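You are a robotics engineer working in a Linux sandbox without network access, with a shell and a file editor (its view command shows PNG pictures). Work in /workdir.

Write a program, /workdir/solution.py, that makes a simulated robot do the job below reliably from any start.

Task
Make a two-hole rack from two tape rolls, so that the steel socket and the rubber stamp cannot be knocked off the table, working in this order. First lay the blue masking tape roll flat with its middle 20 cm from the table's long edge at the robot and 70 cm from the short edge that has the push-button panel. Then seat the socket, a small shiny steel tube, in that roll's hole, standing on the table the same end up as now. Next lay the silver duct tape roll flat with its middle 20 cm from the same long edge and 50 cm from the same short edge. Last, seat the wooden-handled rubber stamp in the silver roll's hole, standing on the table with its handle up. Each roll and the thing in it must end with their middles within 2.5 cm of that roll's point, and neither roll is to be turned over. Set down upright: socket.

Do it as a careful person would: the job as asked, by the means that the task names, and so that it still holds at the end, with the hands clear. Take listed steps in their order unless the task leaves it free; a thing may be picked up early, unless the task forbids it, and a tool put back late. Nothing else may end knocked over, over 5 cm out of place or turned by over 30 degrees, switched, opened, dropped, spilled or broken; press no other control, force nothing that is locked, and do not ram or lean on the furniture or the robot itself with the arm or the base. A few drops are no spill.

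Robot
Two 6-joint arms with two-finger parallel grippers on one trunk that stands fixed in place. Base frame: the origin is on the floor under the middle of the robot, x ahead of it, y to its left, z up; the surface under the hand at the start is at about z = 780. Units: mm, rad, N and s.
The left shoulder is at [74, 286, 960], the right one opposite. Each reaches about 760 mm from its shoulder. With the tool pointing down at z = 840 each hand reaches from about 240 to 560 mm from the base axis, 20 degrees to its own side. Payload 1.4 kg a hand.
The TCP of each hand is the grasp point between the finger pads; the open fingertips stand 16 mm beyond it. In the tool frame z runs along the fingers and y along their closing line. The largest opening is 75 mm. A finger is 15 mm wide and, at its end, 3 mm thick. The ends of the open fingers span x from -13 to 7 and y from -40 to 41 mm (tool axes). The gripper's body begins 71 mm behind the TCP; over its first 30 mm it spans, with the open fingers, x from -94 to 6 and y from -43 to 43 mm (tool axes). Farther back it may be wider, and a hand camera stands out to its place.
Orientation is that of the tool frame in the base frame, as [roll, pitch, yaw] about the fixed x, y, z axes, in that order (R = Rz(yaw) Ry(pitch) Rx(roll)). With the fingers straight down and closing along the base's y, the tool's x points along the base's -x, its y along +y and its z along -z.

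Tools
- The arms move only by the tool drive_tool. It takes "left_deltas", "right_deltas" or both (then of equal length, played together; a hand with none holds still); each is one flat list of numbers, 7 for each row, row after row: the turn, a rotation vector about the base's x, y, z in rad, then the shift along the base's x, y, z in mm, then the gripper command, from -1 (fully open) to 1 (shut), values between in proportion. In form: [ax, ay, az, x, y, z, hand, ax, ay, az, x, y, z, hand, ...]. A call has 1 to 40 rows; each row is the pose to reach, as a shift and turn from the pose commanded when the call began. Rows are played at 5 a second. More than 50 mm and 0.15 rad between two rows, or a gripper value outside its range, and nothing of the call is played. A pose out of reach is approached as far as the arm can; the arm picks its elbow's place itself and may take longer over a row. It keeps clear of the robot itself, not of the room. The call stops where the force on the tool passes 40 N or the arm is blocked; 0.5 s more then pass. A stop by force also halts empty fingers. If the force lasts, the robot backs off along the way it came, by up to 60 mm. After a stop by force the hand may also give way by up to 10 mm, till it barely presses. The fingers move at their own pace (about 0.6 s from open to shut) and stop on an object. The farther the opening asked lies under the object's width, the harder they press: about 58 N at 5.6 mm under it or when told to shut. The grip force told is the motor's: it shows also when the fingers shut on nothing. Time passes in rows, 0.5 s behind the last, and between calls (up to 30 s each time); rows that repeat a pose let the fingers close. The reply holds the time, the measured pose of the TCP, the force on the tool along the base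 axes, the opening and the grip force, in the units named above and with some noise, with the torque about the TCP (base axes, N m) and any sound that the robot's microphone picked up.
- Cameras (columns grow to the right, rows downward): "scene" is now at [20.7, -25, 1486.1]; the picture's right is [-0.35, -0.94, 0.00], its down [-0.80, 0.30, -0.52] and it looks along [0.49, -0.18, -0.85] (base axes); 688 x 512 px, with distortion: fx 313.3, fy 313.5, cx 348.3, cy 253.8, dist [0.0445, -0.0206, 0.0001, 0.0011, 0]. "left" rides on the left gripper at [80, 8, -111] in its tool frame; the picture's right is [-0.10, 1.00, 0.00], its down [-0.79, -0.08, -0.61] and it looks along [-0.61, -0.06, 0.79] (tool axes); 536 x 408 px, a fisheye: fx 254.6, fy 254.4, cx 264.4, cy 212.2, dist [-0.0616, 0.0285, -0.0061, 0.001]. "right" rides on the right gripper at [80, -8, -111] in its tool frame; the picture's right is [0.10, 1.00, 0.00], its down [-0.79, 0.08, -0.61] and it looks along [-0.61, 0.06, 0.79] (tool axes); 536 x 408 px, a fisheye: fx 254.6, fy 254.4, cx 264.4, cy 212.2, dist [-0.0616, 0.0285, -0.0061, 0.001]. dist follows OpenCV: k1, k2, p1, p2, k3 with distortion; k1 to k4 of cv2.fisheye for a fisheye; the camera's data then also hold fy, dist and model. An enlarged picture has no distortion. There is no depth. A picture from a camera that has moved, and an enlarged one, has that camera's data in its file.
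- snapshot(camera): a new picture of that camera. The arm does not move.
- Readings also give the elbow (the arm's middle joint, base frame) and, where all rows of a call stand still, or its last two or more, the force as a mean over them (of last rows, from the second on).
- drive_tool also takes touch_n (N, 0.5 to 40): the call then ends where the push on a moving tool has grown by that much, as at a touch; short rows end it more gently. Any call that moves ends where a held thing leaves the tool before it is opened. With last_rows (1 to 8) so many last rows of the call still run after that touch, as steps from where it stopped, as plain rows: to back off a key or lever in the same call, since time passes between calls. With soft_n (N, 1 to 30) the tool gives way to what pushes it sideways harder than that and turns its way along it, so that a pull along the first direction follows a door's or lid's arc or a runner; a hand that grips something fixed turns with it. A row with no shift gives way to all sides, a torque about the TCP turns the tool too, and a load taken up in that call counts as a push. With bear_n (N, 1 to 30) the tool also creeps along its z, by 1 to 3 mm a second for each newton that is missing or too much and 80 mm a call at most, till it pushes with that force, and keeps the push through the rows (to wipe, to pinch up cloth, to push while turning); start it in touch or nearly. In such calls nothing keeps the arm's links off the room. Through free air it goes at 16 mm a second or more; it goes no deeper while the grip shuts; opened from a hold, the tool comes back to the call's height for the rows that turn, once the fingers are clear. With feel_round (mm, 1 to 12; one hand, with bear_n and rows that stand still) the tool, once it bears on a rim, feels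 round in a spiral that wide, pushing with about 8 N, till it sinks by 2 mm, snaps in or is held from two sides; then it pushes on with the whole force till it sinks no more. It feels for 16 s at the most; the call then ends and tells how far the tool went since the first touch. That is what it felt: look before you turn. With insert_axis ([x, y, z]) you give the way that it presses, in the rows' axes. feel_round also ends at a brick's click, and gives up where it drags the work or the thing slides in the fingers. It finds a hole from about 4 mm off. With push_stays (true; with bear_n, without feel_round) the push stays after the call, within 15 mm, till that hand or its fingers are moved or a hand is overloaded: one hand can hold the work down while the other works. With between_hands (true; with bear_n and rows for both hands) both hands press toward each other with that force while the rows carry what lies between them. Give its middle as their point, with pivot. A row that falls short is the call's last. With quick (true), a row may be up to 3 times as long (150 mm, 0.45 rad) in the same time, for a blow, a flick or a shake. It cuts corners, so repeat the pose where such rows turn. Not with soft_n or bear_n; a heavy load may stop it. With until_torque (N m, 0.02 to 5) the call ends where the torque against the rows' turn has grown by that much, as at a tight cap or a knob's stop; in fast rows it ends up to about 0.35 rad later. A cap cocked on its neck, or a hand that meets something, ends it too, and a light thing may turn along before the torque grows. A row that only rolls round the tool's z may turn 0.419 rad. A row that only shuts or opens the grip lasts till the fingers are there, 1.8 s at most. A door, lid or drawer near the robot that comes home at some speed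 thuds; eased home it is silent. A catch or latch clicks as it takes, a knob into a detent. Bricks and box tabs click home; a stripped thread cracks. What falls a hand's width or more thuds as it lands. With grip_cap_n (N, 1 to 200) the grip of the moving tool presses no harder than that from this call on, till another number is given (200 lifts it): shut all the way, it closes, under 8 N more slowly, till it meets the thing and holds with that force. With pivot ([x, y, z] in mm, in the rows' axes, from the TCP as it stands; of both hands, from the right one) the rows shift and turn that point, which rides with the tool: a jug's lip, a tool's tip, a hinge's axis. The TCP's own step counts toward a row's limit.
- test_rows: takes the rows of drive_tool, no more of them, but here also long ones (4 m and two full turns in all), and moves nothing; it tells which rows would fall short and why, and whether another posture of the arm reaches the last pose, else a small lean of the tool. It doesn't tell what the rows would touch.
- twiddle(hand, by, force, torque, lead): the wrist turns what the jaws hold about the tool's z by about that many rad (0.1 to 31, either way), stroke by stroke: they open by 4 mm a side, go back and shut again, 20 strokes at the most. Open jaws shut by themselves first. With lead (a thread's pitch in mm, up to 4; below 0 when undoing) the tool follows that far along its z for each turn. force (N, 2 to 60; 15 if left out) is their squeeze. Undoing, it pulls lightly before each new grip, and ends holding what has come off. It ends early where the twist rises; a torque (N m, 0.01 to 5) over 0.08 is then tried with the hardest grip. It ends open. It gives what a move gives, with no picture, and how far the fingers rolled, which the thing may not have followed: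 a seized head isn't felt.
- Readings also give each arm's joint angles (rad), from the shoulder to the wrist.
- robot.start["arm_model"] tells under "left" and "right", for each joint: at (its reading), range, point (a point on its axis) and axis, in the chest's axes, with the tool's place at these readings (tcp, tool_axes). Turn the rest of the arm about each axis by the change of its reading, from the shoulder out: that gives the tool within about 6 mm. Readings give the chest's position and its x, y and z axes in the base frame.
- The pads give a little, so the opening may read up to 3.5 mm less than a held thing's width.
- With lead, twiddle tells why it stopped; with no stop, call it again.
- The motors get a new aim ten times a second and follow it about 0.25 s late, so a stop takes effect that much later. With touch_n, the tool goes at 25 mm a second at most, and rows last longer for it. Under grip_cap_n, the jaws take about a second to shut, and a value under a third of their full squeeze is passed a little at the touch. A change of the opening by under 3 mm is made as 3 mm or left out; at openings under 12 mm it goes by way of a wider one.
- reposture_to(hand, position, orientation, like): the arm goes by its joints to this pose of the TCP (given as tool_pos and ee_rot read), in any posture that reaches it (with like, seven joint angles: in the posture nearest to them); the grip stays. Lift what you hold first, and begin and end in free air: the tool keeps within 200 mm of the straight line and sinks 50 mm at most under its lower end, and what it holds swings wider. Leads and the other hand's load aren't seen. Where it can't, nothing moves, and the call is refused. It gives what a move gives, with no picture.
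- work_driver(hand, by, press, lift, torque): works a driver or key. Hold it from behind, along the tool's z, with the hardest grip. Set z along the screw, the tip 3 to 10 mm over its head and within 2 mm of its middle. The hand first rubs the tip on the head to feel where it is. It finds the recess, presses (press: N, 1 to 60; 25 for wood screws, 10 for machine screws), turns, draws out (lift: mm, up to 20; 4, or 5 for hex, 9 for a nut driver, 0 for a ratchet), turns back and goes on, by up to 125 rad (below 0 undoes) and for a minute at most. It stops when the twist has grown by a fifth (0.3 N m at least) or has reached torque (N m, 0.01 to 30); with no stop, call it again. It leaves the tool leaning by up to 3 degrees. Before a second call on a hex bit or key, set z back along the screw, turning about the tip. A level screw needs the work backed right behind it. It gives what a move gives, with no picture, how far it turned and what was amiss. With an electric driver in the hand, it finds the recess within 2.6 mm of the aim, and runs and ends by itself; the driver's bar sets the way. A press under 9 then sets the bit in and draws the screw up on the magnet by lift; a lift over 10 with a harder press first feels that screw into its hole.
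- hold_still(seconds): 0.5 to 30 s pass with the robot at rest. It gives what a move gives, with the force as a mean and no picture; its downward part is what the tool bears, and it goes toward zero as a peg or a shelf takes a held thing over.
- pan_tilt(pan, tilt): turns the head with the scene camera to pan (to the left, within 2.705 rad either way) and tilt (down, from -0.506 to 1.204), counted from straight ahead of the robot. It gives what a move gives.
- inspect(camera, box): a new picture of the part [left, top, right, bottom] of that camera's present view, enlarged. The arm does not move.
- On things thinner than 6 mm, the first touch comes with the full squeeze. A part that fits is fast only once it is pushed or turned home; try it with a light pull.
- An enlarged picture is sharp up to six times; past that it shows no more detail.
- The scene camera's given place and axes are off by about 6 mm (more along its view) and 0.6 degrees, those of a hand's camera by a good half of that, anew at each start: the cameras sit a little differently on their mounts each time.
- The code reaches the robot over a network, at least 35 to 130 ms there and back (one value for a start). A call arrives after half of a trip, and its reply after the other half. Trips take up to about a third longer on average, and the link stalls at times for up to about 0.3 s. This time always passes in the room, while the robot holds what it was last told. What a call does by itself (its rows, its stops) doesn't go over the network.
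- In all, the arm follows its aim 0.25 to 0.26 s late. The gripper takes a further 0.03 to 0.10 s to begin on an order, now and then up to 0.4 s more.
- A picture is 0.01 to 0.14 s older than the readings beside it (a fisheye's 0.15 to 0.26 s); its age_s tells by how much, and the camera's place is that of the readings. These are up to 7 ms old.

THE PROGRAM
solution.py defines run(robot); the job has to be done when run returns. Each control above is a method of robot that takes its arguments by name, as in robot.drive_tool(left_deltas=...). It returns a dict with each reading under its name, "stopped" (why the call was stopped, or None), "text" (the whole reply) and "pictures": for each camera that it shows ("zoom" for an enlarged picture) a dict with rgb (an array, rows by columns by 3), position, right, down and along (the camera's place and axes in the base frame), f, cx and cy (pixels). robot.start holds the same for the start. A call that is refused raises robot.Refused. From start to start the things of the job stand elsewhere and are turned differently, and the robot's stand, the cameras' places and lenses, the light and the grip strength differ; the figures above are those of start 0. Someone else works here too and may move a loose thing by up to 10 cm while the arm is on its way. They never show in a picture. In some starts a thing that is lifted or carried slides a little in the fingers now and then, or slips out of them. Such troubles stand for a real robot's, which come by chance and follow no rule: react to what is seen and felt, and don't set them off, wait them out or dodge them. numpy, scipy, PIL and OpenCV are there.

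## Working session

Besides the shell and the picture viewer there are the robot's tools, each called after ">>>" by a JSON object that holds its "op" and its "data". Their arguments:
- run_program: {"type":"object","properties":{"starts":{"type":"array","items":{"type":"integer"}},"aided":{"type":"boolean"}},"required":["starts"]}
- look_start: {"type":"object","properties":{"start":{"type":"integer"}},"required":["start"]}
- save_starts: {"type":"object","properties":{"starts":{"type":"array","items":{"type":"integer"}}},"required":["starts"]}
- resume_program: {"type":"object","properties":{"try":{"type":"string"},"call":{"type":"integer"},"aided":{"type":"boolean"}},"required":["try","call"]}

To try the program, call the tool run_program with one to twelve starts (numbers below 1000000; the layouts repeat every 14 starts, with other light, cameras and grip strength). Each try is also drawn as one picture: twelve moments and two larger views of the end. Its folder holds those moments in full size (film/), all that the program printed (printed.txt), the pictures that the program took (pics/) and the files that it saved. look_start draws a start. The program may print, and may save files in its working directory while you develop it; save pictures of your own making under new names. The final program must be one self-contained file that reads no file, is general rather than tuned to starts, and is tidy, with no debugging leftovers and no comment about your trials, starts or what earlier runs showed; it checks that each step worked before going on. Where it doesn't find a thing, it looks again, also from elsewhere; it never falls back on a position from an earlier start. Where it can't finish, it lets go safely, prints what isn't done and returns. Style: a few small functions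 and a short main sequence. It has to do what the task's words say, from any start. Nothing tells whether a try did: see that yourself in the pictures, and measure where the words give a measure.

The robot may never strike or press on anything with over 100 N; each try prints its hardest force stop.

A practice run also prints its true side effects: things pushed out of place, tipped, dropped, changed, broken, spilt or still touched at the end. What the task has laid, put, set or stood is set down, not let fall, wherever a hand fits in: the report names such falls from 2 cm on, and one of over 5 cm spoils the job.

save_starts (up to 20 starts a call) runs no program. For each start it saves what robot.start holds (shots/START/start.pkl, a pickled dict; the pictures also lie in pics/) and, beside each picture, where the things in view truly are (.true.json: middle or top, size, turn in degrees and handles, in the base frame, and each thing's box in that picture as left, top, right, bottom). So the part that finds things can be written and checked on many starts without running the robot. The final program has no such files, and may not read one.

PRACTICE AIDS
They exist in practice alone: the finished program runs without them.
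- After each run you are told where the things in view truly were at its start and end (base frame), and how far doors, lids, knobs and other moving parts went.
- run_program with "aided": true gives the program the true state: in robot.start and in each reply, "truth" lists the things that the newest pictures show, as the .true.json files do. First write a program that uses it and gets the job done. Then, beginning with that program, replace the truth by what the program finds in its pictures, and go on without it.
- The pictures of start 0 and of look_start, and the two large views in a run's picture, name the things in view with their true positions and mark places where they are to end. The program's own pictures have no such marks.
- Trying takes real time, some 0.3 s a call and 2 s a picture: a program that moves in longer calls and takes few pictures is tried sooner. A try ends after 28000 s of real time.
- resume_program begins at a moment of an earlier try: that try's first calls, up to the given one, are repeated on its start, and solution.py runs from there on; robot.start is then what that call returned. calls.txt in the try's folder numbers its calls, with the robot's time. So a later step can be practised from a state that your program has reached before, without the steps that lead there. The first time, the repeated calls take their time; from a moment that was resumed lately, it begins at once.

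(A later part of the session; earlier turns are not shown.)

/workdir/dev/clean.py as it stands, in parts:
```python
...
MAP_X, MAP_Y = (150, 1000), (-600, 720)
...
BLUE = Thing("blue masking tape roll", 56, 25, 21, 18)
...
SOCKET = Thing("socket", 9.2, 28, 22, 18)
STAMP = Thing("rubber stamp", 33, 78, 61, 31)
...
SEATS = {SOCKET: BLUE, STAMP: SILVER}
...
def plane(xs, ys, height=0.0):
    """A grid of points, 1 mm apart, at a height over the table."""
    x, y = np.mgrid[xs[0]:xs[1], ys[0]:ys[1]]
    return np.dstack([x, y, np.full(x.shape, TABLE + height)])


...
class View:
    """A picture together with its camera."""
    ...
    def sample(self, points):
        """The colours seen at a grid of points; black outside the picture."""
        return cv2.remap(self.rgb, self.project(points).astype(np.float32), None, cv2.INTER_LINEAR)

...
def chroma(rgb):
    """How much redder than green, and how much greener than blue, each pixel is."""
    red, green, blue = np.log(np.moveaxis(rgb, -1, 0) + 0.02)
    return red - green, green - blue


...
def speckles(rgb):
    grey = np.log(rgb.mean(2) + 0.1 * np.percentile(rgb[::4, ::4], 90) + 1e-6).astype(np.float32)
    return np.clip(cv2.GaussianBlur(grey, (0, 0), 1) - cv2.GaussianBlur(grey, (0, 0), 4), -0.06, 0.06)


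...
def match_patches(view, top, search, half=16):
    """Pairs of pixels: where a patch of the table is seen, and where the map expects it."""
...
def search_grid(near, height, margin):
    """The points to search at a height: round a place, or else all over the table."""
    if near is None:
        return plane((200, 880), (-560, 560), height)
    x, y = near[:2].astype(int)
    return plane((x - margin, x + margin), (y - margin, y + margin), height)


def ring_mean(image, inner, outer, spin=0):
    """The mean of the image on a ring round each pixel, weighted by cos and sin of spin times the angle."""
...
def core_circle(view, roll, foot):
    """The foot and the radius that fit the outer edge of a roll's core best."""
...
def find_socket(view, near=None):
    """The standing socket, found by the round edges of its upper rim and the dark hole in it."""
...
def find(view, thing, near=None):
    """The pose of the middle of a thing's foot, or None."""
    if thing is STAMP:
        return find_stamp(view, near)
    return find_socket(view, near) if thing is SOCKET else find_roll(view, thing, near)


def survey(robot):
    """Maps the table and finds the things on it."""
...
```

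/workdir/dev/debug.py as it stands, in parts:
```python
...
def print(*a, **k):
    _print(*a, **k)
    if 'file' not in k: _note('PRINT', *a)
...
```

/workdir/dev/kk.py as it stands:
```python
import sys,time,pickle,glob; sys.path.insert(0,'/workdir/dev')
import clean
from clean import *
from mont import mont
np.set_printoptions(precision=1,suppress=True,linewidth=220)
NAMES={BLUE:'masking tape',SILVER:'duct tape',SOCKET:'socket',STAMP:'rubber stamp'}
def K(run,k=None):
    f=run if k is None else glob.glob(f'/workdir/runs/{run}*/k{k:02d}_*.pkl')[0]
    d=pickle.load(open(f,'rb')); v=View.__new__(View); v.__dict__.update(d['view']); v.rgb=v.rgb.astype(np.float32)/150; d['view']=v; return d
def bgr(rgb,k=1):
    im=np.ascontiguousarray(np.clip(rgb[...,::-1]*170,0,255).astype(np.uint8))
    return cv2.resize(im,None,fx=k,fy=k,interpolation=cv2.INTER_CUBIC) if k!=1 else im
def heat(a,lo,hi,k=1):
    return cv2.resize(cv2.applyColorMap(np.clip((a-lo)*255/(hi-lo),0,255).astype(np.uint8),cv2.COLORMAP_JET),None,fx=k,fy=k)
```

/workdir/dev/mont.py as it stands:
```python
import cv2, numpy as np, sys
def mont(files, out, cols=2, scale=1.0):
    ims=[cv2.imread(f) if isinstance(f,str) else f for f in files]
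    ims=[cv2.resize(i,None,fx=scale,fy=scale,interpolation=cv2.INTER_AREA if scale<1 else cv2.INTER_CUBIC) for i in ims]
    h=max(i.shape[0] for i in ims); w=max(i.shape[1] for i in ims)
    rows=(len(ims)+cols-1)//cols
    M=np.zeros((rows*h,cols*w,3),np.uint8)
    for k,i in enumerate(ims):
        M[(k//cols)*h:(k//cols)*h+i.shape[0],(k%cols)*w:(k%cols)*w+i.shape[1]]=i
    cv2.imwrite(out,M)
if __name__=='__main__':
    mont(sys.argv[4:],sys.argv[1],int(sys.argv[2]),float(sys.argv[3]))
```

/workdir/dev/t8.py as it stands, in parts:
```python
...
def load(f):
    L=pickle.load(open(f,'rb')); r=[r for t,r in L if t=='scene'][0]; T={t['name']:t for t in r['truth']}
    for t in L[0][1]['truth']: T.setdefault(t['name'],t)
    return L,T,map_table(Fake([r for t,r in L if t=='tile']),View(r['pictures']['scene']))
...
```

```bash
cd /workdir && cat > dev/t22.py <<'E'
from kk import *
import re
for f in sorted(glob.glob('runs/010*/notes.txt')):
    thing=None; taken=False
    for l in open(f):
        m=re.search(r'SURVEY k(\d+)',l)
        if m: S=K(glob.glob(f[:-9]+f'k{m[1]}_*')[0])
        if ' PLAN ' in l: thing=STAMP if 'rubber' in l else SOCKET if 'PLAN socket' in l else None; taken=False
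        if 'TAKEN' in l: taken=True
        m=re.search(r'look k(\d+)',l)
        if m and taken and thing:
            d=K(glob.glob(f[:-9]+f'k{m[1]}_*')[0]); roll=SEATS[thing]; p=S['places'][roll.name][:3,3]
            q=find(d['view'],roll,p); dt=np.array(d['truth'][NAMES[roll]]['centre'][:2])-S['truth'][NAMES[roll]]['centre'][:2]
            v=d['view']; seen,exp=match_patches(v,S['view'],3); 
            print(f[5:-10],m[1],thing.name[:6],'tilt %.0f'%np.degrees(np.arccos(-d['tool'][2,2])),'z %.0f'%(d['tool'][2,3]-780),None if q is None else q[:2,3]-p[:2]-dt,None if q is None else '%.1f'%core_circle(v,roll,q[:3,3])[1],'moved',dt,'patches',len(seen))
E
python3 dev/t22.py
```

```text
010_start0 08 socket tilt 25 z 65 [-0.3 -0.2] 40.8 moved [0. 0.] patches 253
010_start0 16 rubber tilt 51 z 136 [-0.1  0.4] 40.9 moved [0. 0.] patches 123
010_start0 17 rubber tilt 49 z 118 [-0.2  0.2] 40.9 moved [0. 0.] patches 133
010_start1 08 socket tilt 26 z 67 [ 0.1 -0. ] 41.3 moved [0. 0.] patches 242
010_start1 16 rubber tilt 44 z 133 [ 0.1 -0.1] 41.0 moved [0. 0.] patches 160
010_start1 17 rubber tilt 48 z 122 [0.4 0. ] 41.1 moved [0. 0.] patches 143
010_start1 18 rubber tilt 46 z 124 [0.2 0.1] 41.1 moved [0. 0.] patches 153
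010_start1 19 rubber tilt 45 z 123 [0.2 0.1] 41.2 moved [0. 0.] patches 159
010_start10 08 socket tilt 25 z 70 [ 0.  -0.3] 41.2 moved [0. 0.] patches 233
010_start10 16 rubber tilt 47 z 99 [-0.2 -0.9] 41.1 moved [-57.   3.] patches 55
010_start10 17 rubber tilt 44 z 120 [-0.6 -0.5] 41.1 moved [-66.   3.] patches 84
010_start11 11 socket tilt 24 z 70 [ 0.  -0.1] 41.1 moved [0. 0.] patches 243
010_start12 08 socket tilt 25 z 72 [0.3 0. ] 41.5 moved [0. 0.] patches 227
010_start12 16 rubber tilt 45 z 135 [ 0.  -0.2] 40.9 moved [0. 0.] patches 95
010_start12 17 rubber tilt 46 z 127 [ 0.1 -0.1] 40.9 moved [0. 0.] patches 93
010_start13 08 socket tilt 25 z 71 [ 0.  -0.1] 41.1 moved [0. 0.] patches 246
010_start13 16 rubber tilt 60 z 100 [-0.2 -0.9] 40.7 moved [-63.  -4.] patches 49
010_start13 17 rubber tilt 57 z 119 [ 0.3 -0.6] 40.9 moved [-72.  -4.] patches 65
010_start3 08 socket tilt 26 z 72 [0.3 0.1] 41.4 moved [0. 0.] patches 226
010_start3 16 rubber tilt 59 z 93 [0.6 0.2] 41.2 moved [-59.  50.] patches 47
010_start3 17 rubber tilt 58 z 123 [0.4 0.4] 41.3 moved [-67.  58.] patches 59
010_start4 08 socket tilt 43 z 72 [-0.4 -0.1] 40.8 moved [0. 0.] patches 176
010_start4 16 rubber tilt 58 z 130 [ 1.2 -0.1] 41.1 moved [0. 0.] patches 40
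010_start4 17 rubber tilt 53 z 126 [ 0.8 -0.1] 41.0 moved [0. 0.] patches 56
010_start6 08 socket tilt 45 z 67 [-0.1  0.2] 41.1 moved [0. 0.] patches 154
010_start6 16 rubber tilt 35 z 86 [-1.   0.1] 41.2 moved [-32. -67.] patches 108
010_start6 17 rubber tilt 35 z 121 [-0.7 -0.2] 41.1 moved [-37. -78.] patches 91
010_start6 18 rubber tilt 35 z 118 [-0.6  0. ] 41.0 moved [-37. -78.] patches 91
010_start6 19 rubber tilt 36 z 121 [-0.8 -0.1] 41.1 moved [-37. -78.] patches 92
010_start6 20 rubber tilt 36 z 120 [-0.7 -0.1] 41.1 moved [-37. -78.] patches 92
010_start6 21 rubber tilt 36 z 117 [-0.6 -0. ] 41.1 moved [-37. -78.] patches 88
010_start6 22 rubber tilt 37 z 122 [-0.8  0. ] 41.1 moved [-37. -78.] patches 89
010_start6 23 rubber tilt 36 z 118 [-0.7 -0.1] 41.1 moved [-37. -78.] patches 92
010_start7 08 socket tilt 36 z 72 [ 0.1 -0.1] 41.3 moved [0. 0.] patches 202
010_start7 16 rubber tilt 60 z 95 [-0.4  0.7] 40.9 moved [-64.   3.] patches 36
010_start7 17 rubber tilt 55 z 115 [ 0.7 -0.4] 40.9 moved [-73.   5.] patches 48
010_start8 08 socket tilt 25 z 68 [0.2 0.2] 41.3 moved [0. 0.] patches 248
010_start8 16 rubber tilt 52 z 130 [0.6 0.1] 41.0 moved [0. 0.] patches 114
010_start8 17 rubber tilt 56 z 120 [0.5 0.1] 41.1 moved [0. 0.] patches 95
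010_start9 08 socket tilt 26 z 65 [-0.  -0.1] 41.4 moved [0. 0.] patches 240
010_start9 19 rubber tilt 53 z 145 [-0.  -0.4] 41.0 moved [0. 0.] patches 79
010_start9 20 rubber tilt 49 z 128 [-0.1 -0.2] 41.0 moved [0. 0.] patches 92
```

```bash
cd /workdir && cat > dev/t23.py <<'E'
from kk import *
import clean
cap={}
bf=clean.best_foot
def spy(score,grid,least): cap['s']=score; return bf(score,grid,least)
clean.best_foot=spy
def boxes(top):
    rgb=cv2.GaussianBlur(top.sample(plane(MAP_X, MAP_Y)), (0, 0), 1)
    warm, yellow = chroma(rgb)
    pink=(warm > 0.07) & (np.abs(yellow) < 0.6 * warm)
    return pink,rgb
for f in sorted(glob.glob('runs/010*/k*survey.pkl')):
    d=K(f); top=d['view']; T=d['truth']
    t=np.array(T['socket']['centre'][:2]); b=np.array(T['masking tape']['centre'][:2])
    find_socket(top); sc=cap['s'].copy(); i=t.astype(int)-(200,-560)
    v=sc[i[0]-22:i[0]+22,i[1]-22:i[1]+22].max(); sc[i[0]-25:i[0]+25,i[1]-25:i[1]+25]=0
    r,c=np.unravel_index(sc.argmax(),sc.shape)
    near=None
    if d['places'][BLUE.name] is not None: find_socket(top,d['places'][BLUE.name][:3,3]); near='%.2f'%cap['s'].max()
    pink,rgb=boxes(top); s=np.array(T['rubber stamp']['centre'][:2]).astype(int)-(150,-600)
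    sl=(slice(s[0]-40,s[0]+60),slice(s[1]-45,s[1]+45))
    p1=ndimage.binary_opening(pink,np.ones((2,15))); p2=ndimage.binary_opening(pink&(rgb.mean(2)>0.4),np.ones((4,15)))
    print(f[9:20],'seated' if norm(t-b)<30 else 'free  ','%.2f'%v,'false %.2f'%sc.max(),(r+200,c-560),'near',near,'| pink at stamp',p1[sl].sum(),p2[sl].sum(),'all',p1.sum(),p2.sum(),'%.2f'%np.percentile(rgb.mean(2)[p1],10))
E
python3 dev/t23.py | sed 's/np.int64//g'
```

```text
start0/k01_ free   0.62 false 0.34 ((280), (-185)) near 0.24 | pink at stamp 0 0 all 20543 19207 0.55
start0/k05_ free   0.62 false 0.34 ((280), (-185)) near 0.18 | pink at stamp 0 0 all 20526 19278 0.56
start0/k09_ seated 0.00 false 0.29 ((632), (380)) near 0.88 | pink at stamp 0 0 all 20492 19213 0.56
start0/k13_ seated 0.00 false 0.31 ((635), (382)) near 0.87 | pink at stamp 0 0 all 20689 19562 0.58
start0/k18_ seated 0.00 false 0.32 ((635), (382)) near 0.86 | pink at stamp 0 0 all 20674 19518 0.58
start1/k01_ free   0.43 false 0.30 ((679), (407)) near 0.18 | pink at stamp 0 0 all 18262 17970 0.59
start1/k05_ free   0.42 false 0.30 ((679), (407)) near 0.16 | pink at stamp 0 0 all 18246 17967 0.60
start1/k09_ seated -0.00 false 0.32 ((679), (407)) near 0.85 | pink at stamp 0 0 all 18209 17986 0.60
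start1/k13_ seated -0.00 false 0.29 ((678), (407)) near 0.86 | pink at stamp 0 0 all 18208 17968 0.60
start1/k20_ seated -0.00 false 0.29 ((678), (407)) near 0.85 | pink at stamp 0 0 all 18195 17864 0.61
start10/k01 free   0.53 false 0.29 ((672), (467)) near 0.15 | pink at stamp 86 0 all 27375 26612 0.53
start10/k05 free   0.53 false 0.27 ((672), (467)) near 0.16 | pink at stamp 102 0 all 27483 26684 0.52
start10/k09 seated 0.00 false 0.29 ((671), (467)) near 0.84 | pink at stamp 102 0 all 27445 26804 0.52
start10/k13 seated 0.00 false 0.29 ((673), (468)) near 0.83 | pink at stamp 71 0 all 27303 26513 0.53
start10/k18 seated 0.00 false 0.30 ((672), (467)) near 0.84 | pink at stamp 0 0 all 27190 26559 0.53
start10/k22 seated -0.00 false 0.28 ((656), (455)) near 0.84 | pink at stamp 515 0 all 27939 25579 0.49
start11/k01 free   0.52 false 0.29 ((677), (429)) near 0.19 | pink at stamp 30 0 all 27119 26523 0.54
start11/k04 free   0.52 false 0.28 ((676), (429)) near 0.22 | pink at stamp 52 0 all 27091 26628 0.54
start11/k08 free   0.54 false 0.24 ((677), (428)) near 0.17 | pink at stamp 52 0 all 27172 26498 0.54
start11/k12 seated 0.00 false 0.26 ((677), (429)) near 0.85 | pink at stamp 48 0 all 27308 26630 0.54
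start11/k16 seated -0.00 false 0.28 ((678), (429)) near 0.84 | pink at stamp 88 0 all 27057 26429 0.54
start11/k19 seated -0.00 false 0.30 ((678), (429)) near 0.84 | pink at stamp 1194 0 all 28014 26154 0.51
start11/k23 seated 0.00 false 0.28 ((663), (420)) near 0.84 | pink at stamp 150 0 all 26007 25197 0.54
start11/k27 seated 0.00 false 0.29 ((675), (427)) near 0.84 | pink at stamp 170 0 all 26856 25859 0.54
start11/k31 seated -0.00 false 0.31 ((668), (423)) near 0.84 | pink at stamp 168 0 all 26430 25594 0.54
start12/k01 free   0.66 false 0.27 ((689), (418)) near 0.18 | pink at stamp 0 0 all 28435 28032 0.61
start12/k05 free   0.67 false 0.28 ((689), (418)) near 0.16 | pink at stamp 0 0 all 28713 28391 0.60
start12/k09 seated 0.00 false 0.27 ((689), (418)) near 0.86 | pink at stamp 0 0 all 28640 28309 0.60
start12/k13 seated -0.00 false 0.27 ((690), (414)) near 0.85 | pink at stamp 0 0 all 28470 28019 0.60
start12/k18 seated -0.00 false 0.27 ((690), (414)) near 0.84 | pink at stamp 0 0 all 28478 27896 0.60
start13/k01 free   0.67 false 0.29 ((673), (374)) near 0.18 | pink at stamp 92 0 all 27024 26356 0.57
start13/k05 free   0.66 false 0.29 ((673), (374)) near 0.15 | pink at stamp 80 0 all 27085 26376 0.56
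start13/k09 seated -0.00 false 0.32 ((673), (374)) near 0.81 | pink at stamp 80 0 all 26907 26231 0.56
start13/k13 seated 0.00 false 0.32 ((676), (373)) near 0.83 | pink at stamp 118 0 all 27183 26123 0.58
start13/k18 seated 0.00 false 0.37 ((674), (375)) near 0.83 | pink at stamp 0 0 all 26937 26153 0.58
start13/k21 seated 0.00 false 0.36 ((674), (375)) near 0.83 | pink at stamp 0 0 all 26905 26165 0.58
start13/k25 seated 0.00 false 0.35 ((674), (375)) near 0.83 | pink at stamp 0 0 all 26949 26313 0.58
start3/k01_ free   0.56 false 0.32 ((681), (413)) near 0.21 | pink at stamp 114 0 all 28288 27592 0.56
start3/k05_ free   0.53 false 0.34 ((681), (413)) near 0.18 | pink at stamp 114 0 all 28262 27642 0.55
start3/k09_ seated 0.00 false 0.31 ((682), (412)) near 0.82 | pink at stamp 128 0 all 28296 27509 0.55
start3/k13_ seated 0.00 false 0.32 ((680), (412)) near 0.85 | pink at stamp 133 0 all 28209 27484 0.56
start3/k18_ seated 0.00 false 0.33 ((681), (412)) near 0.82 | pink at stamp 0 0 all 28063 27340 0.57
start3/k22_ seated 0.00 false 0.33 ((680), (411)) near 0.85 | pink at stamp 0 0 all 28016 27396 0.57
start4/k01_ free   0.71 false 0.31 ((733), (433)) near 0.21 | pink at stamp 54 0 all 27424 26967 0.51
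start4/k05_ free   0.69 false 0.29 ((733), (433)) near 0.17 | pink at stamp 32 0 all 27190 26395 0.49
start4/k09_ seated -0.00 false 0.29 ((733), (433)) near 0.83 | pink at stamp 84 0 all 27275 26441 0.49
start4/k13_ seated -0.00 false 0.30 ((735), (434)) near 0.83 | pink at stamp 0 0 all 27203 26488 0.49
start4/k18_ seated -0.00 false 0.29 ((735), (434)) near 0.83 | pink at stamp 0 0 all 27120 26492 0.49
start6/k01_ free   0.67 false 0.28 ((713), (462)) near 0.18 | pink at stamp 0 0 all 28751 28319 0.55
start6/k05_ free   0.66 false 0.27 ((713), (462)) near 0.17 | pink at stamp 0 0 all 28751 28297 0.54
start6/k09_ seated -0.00 false 0.27 ((713), (462)) near 0.82 | pink at stamp 30 0 all 28959 28370 0.54
start6/k13_ seated -0.00 false 0.29 ((714), (463)) near 0.82 | pink at stamp 30 0 all 29072 28471 0.54
start6/k24_ seated -0.00 false 0.29 ((713), (463)) near 0.83 | pink at stamp 653 0 all 29693 28354 0.52
start7/k01_ free   0.68 false 0.15 ((595), (-229)) near 0.18 | pink at stamp 71 0 all 27275 26727 0.60
start7/k05_ free   0.69 false 0.14 ((594), (-229)) near 0.17 | pink at stamp 32 0 all 27379 26765 0.60
start7/k09_ seated -0.00 false 0.15 ((825), (537)) near 0.85 | pink at stamp 48 0 all 27392 26842 0.59
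start7/k13_ seated -0.00 false 0.15 ((595), (-229)) near 0.85 | pink at stamp 38 0 all 27374 26809 0.60
start7/k18_ seated -0.00 false 0.15 ((824), (537)) near 0.86 | pink at stamp 0 0 all 27204 26538 0.60
start7/k22_ seated -0.00 false 0.14 ((825), (537)) near 0.85 | pink at stamp 0 0 all 27253 26821 0.60
start8/k01_ free   0.64 false 0.28 ((678), (369)) near 0.21 | pink at stamp 0 0 all 26695 25956 0.54
start8/k05_ free   0.64 false 0.23 ((678), (369)) near 0.16 | pink at stamp 0 0 all 26603 25824 0.54
start8/k09_ seated 0.00 false 0.22 ((678), (369)) near 0.86 | pink at stamp 0 0 all 26675 26027 0.53
start8/k13_ seated 0.00 false 0.18 ((677), (368)) near 0.88 | pink at stamp 0 0 all 26559 25825 0.55
start8/k18_ seated 0.00 false 0.21 ((677), (368)) near 0.88 | pink at stamp 0 0 all 26563 25734 0.55
start9/k01_ free   0.56 false 0.29 ((869), (93)) near 0.20 | pink at stamp 0 0 all 27372 26306 0.59
start9/k05_ free   0.56 false 0.30 ((614), (459)) near 0.17 | pink at stamp 0 0 all 27502 26570 0.59
start9/k09_ seated -0.00 false 0.31 ((617), (456)) near 0.85 | pink at stamp 0 0 all 27426 26376 0.59
start9/k12_ seated -0.00 false 0.36 ((614), (460)) near 0.85 | pink at stamp 0 0 all 27332 26351 0.59
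start9/k16_ seated -0.00 false 0.34 ((614), (460)) near 0.85 | pink at stamp 0 0 all 27025 25785 0.61
start9/k21_ seated -0.00 false 0.35 ((614), (459)) near 0.84 | pink at stamp 0 0 all 26984 25578 0.61
```

```bash
cd /workdir && cat > dev/t24.py <<'E'
from kk import *
D=pickle.load(open('dev/maps.pkl','rb'))
S=[(s,View(pic),T['socket']) for s,(T,pic) in sorted(D.items())]
for f in sorted(glob.glob('runs/0*/k01*survey*')): d=K(f); S.append((f[5:16],d['view'],d['truth']['socket']))
ims=[];ims2=[]
for s,top,T in S:
    rgb=top.sample(search_grid(None,28,0))
    grey = cv2.GaussianBlur(np.log(rgb.mean(2) + 0.1), (0, 0), 0.7)
    dx, dy = np.gradient(grey); slope = dx + 1j * dy
    t=np.array(T['centre'][:2]).astype(int)-(200,-560)
    dark=ring_mean(grey,12,18)-ring_mean(grey,-1,5.5)
    busy=ndimage.uniform_filter(np.abs(speckles(rgb)),9)
    clutter = (np.hypot(*chroma(cv2.GaussianBlur(rgb, (0, 0), 2))) > 0.05) | (rgb.mean(2) < 0.55)
    c2=ring_mean(clutter|(busy<0.45*np.median(busy[~clutter])),14,40)
    rim=ring_mean(slope ** 2 / (np.abs(slope) ** 2 + .03 ** 2), 6, 10, spin=2)
    bright=ring_mean(grey,7,8.5)-ring_mean(grey,10.5,13)
    sc = rim*np.clip(1-2*c2,0,1)*np.clip(dark/.25,0,1)
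    m=np.zeros_like(sc,bool); m[t[0]-22:t[0]+22,t[1]-22:t[1]+22]=1; out=[]
    for mm,L in ((m,ims),(~m,ims2)):
        p=np.unravel_index((sc*mm).argmax(),sc.shape); out.append('%.2f rim %.2f dark %.2f cl %.2f br %5.2f |'%(sc[p],rim[p],dark[p],c2[p],bright[p]))
        L.append(bgr(np.pad(rgb,((40,40),(40,40),(0,0)))[p[0]:p[0]+70,p[1]+10:p[1]+70],2))
    print(str(s).ljust(12),*out)
mont(ims[:32]+ims2[:32],'dev/m1.png',16,1)
E
python3 dev/t24.py
```

```text
2            0.49 rim 0.57 dark 0.48 cl 0.07 br -0.11 | 0.37 rim 0.39 dark 0.27 cl 0.04 br  0.01 |
5            0.57 rim 0.69 dark 0.70 cl 0.09 br  0.17 | 0.30 rim 0.41 dark 0.26 cl 0.14 br -0.18 |
10           0.54 rim 0.67 dark 0.54 cl 0.09 br -0.35 | 0.28 rim 0.45 dark 0.58 cl 0.19 br -0.26 |
13           0.68 rim 0.80 dark 0.61 cl 0.07 br -0.47 | 0.31 rim 0.52 dark 0.74 cl 0.20 br -0.10 |
14           0.63 rim 0.76 dark 0.52 cl 0.09 br  0.24 | 0.30 rim 0.52 dark 0.75 cl 0.21 br -0.21 |
15           0.69 rim 0.78 dark 0.47 cl 0.06 br  0.25 | 0.35 rim 0.40 dark 0.24 cl 0.05 br -0.13 |
16           0.55 rim 0.61 dark 0.31 cl 0.05 br -0.33 | 0.33 rim 0.52 dark 0.68 cl 0.18 br -0.19 |
17           0.53 rim 0.64 dark 0.41 cl 0.09 br -0.40 | 0.32 rim 0.46 dark 0.68 cl 0.15 br -0.16 |
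18           0.71 rim 0.77 dark 0.85 cl 0.04 br -0.74 | 0.32 rim 0.52 dark 0.73 cl 0.19 br -0.11 |
19           0.63 rim 0.71 dark 0.60 cl 0.06 br  0.14 | 0.34 rim 0.51 dark 0.74 cl 0.17 br -0.20 |
20           0.70 rim 0.79 dark 0.70 cl 0.06 br -0.67 | 0.24 rim 0.47 dark 0.69 cl 0.25 br -0.16 |
21           0.73 rim 0.80 dark 0.66 cl 0.04 br -0.78 | 0.30 rim 0.47 dark 0.73 cl 0.18 br -0.15 |
22           0.55 rim 0.60 dark 0.49 cl 0.04 br  0.06 | 0.33 rim 0.45 dark 0.75 cl 0.14 br -0.13 |
23           0.56 rim 0.67 dark 0.36 cl 0.09 br -0.47 | 0.38 rim 0.41 dark 0.25 cl 0.03 br -0.20 |
24           0.55 rim 0.65 dark 0.50 cl 0.07 br -0.38 | 0.29 rim 0.47 dark 0.73 cl 0.19 br -0.19 |
25           0.57 rim 0.67 dark 0.63 cl 0.08 br -0.19 | 0.32 rim 0.48 dark 0.71 cl 0.17 br -0.22 |
007_start0/  0.62 rim 0.75 dark 0.41 cl 0.09 br  0.27 | 0.35 rim 0.53 dark 0.41 cl 0.17 br -0.24 |
008_start1/  0.42 rim 0.45 dark 0.27 cl 0.03 br  0.02 | 0.32 rim 0.49 dark 0.72 cl 0.17 br -0.12 |
008_start2/  0.55 rim 0.61 dark 0.44 cl 0.05 br -0.10 | 0.37 rim 0.40 dark 0.27 cl 0.05 br  0.06 |
008_start3/  0.50 rim 0.61 dark 0.39 cl 0.09 br -0.40 | 0.35 rim 0.48 dark 0.75 cl 0.14 br -0.13 |
008_start5/  0.63 rim 0.75 dark 0.72 cl 0.08 br  0.24 | 0.27 rim 0.34 dark 0.33 cl 0.10 br -0.11 |
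010_start0/  0.62 rim 0.75 dark 0.41 cl 0.09 br  0.27 | 0.35 rim 0.53 dark 0.41 cl 0.17 br -0.24 |
010_start1/  0.43 rim 0.46 dark 0.26 cl 0.04 br  0.01 | 0.30 rim 0.48 dark 0.72 cl 0.19 br -0.15 |
010_start10  0.53 rim 0.62 dark 0.52 cl 0.08 br -0.34 | 0.29 rim 0.45 dark 0.66 cl 0.18 br -0.26 |
010_start11  0.52 rim 0.62 dark 0.62 cl 0.08 br -0.19 | 0.29 rim 0.50 dark 0.70 cl 0.21 br -0.22 |
010_start12  0.66 rim 0.70 dark 0.61 cl 0.03 br -0.25 | 0.27 rim 0.50 dark 0.73 cl 0.23 br -0.14 |
010_start13  0.67 rim 0.74 dark 0.60 cl 0.05 br -0.46 | 0.29 rim 0.48 dark 0.78 cl 0.20 br -0.08 |
010_start3/  0.56 rim 0.66 dark 0.42 cl 0.07 br -0.44 | 0.32 rim 0.47 dark 0.75 cl 0.16 br -0.16 |
010_start4/  0.71 rim 0.77 dark 0.82 cl 0.04 br -0.67 | 0.31 rim 0.51 dark 0.68 cl 0.20 br -0.24 |
010_start6/  0.67 rim 0.75 dark 0.73 cl 0.05 br -0.70 | 0.28 rim 0.46 dark 0.68 cl 0.20 br -0.23 |
010_start7/  0.68 rim 0.77 dark 0.48 cl 0.06 br -0.66 | 0.15 rim 0.22 dark 0.28 cl 0.16 br -0.12 |
010_start8/  0.64 rim 0.75 dark 0.42 cl 0.07 br  0.24 | 0.28 rim 0.50 dark 0.74 cl 0.22 br -0.17 |
010_start9/  0.56 rim 0.69 dark 0.41 cl 0.10 br -0.39 | 0.29 rim 0.34 dark 0.26 cl 0.08 br  0.10 |
```

View /workdir/dev/m1.png

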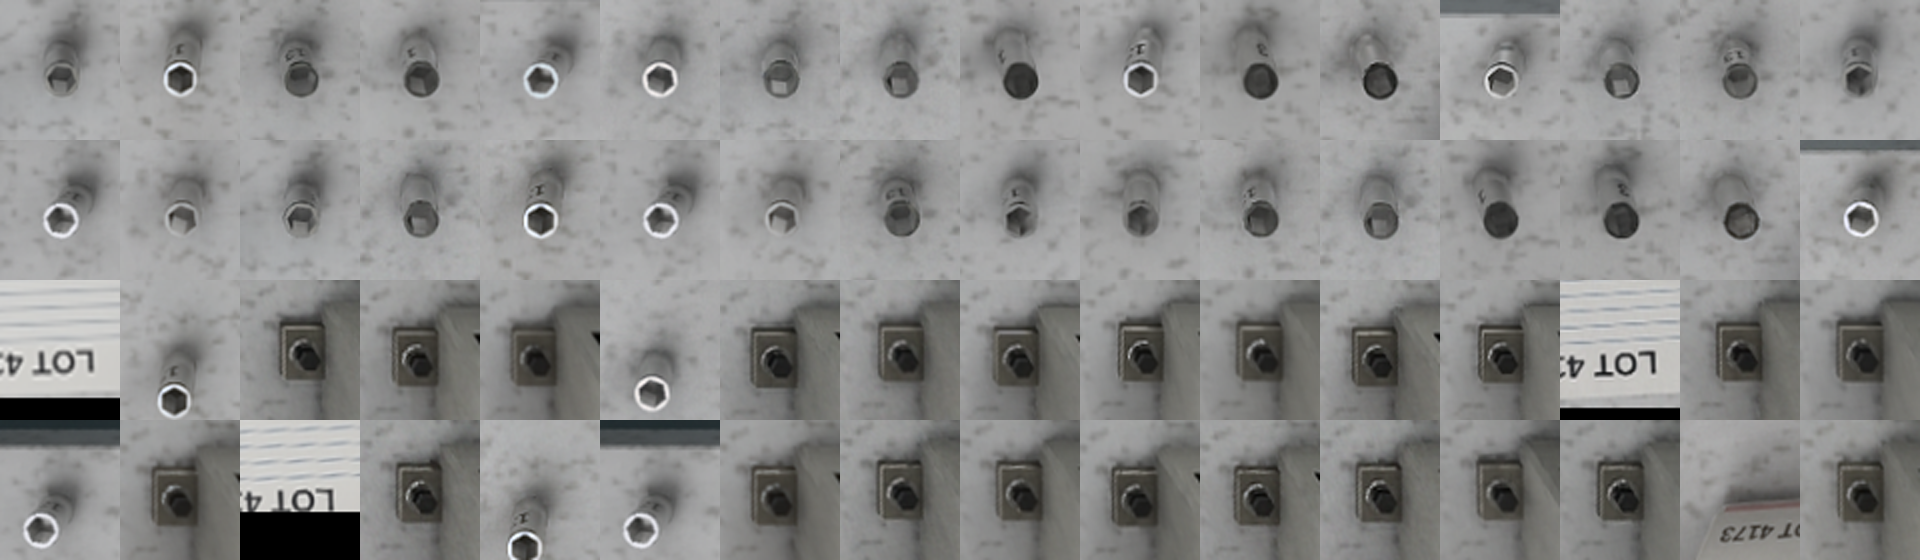

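```bash
cd /workdir && cat > dev/t25.py <<'E'
from kk import *
D=pickle.load(open('dev/maps.pkl','rb'))
S=[(s,View(pic),T['socket']) for s,(T,pic) in sorted(D.items())]
for f in sorted(glob.glob('runs/0*/k01*survey*')): d=K(f); S.append((f[5:16],d['view'],d['truth']['socket']))
V=[(14,40,2,.55),(11,28,2,.55),(11,25,1.5,.55),(11,22,1.5,.5),(12,28,2,.45),(11,30,2.5,.4)]; R=[]
for s,top,T in S:
    rgb=top.sample(plane((200,810),(-560,560),28))
    grey = cv2.GaussianBlur(np.log(rgb.mean(2) + 0.1), (0, 0), 0.7)
    dx, dy = np.gradient(grey); slope = dx + 1j * dy
    t=np.array(T['centre'][:2]).astype(int)-(200,-560)
    dark=ring_mean(grey,12,18)-ring_mean(grey,-1,5.5)
    busy=ndimage.uniform_filter(np.abs(speckles(rgb)),9); col=(np.hypot(*chroma(cv2.GaussianBlur(rgb, (0, 0), 2))) > 0.05)
    rim=ring_mean(slope ** 2 / (np.abs(slope) ** 2 + .03 ** 2), 6, 10, spin=2); out=[]
    for a,b,k,th in V:
        clutter = col | (rgb.mean(2) < th)
        sc = rim*np.clip(1-k*ring_mean(clutter|(busy<0.45*np.median(busy[~clutter])),a,b),0,1)*np.clip(dark/.25,0,1)
        v=sc[t[0]-20:t[0]+20,t[1]-20:t[1]+20].max(); sc[max(0,t[0]-45):t[0]+30,t[1]-40:t[1]+40]=0
        out.append((v,sc.max()))
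    R.append(out)
R=np.array(R); np.set_printoptions(precision=2)
for i,v in enumerate(V): print(v,'true',np.sort(R[:,i,0])[:5],'false',np.sort(R[:,i,1])[-5:])
E
python3 dev/t25.py
```

```text
(14, 40, 2, 0.55) true [0.42 0.43 0.49 0.51 0.53] false [0.33 0.33 0.33 0.34 0.35]
(11, 28, 2, 0.55) true [0.41 0.42 0.47 0.53 0.53] false [0.27 0.28 0.28 0.29 0.3 ]
(11, 25, 1.5, 0.55) true [0.42 0.43 0.49 0.53 0.57] false [0.33 0.33 0.37 0.38 0.39]
(11, 22, 1.5, 0.5) true [0.43 0.44 0.53 0.57 0.6 ] false [0.4  0.4  0.41 0.46 0.48]
(12, 28, 2, 0.45) true [0.41 0.42 0.51 0.55 0.56] false [0.34 0.35 0.35 0.35 0.35]
(11, 30, 2.5, 0.4) true [0.4  0.41 0.5  0.53 0.53] false [0.31 0.32 0.32 0.32 0.33]
```

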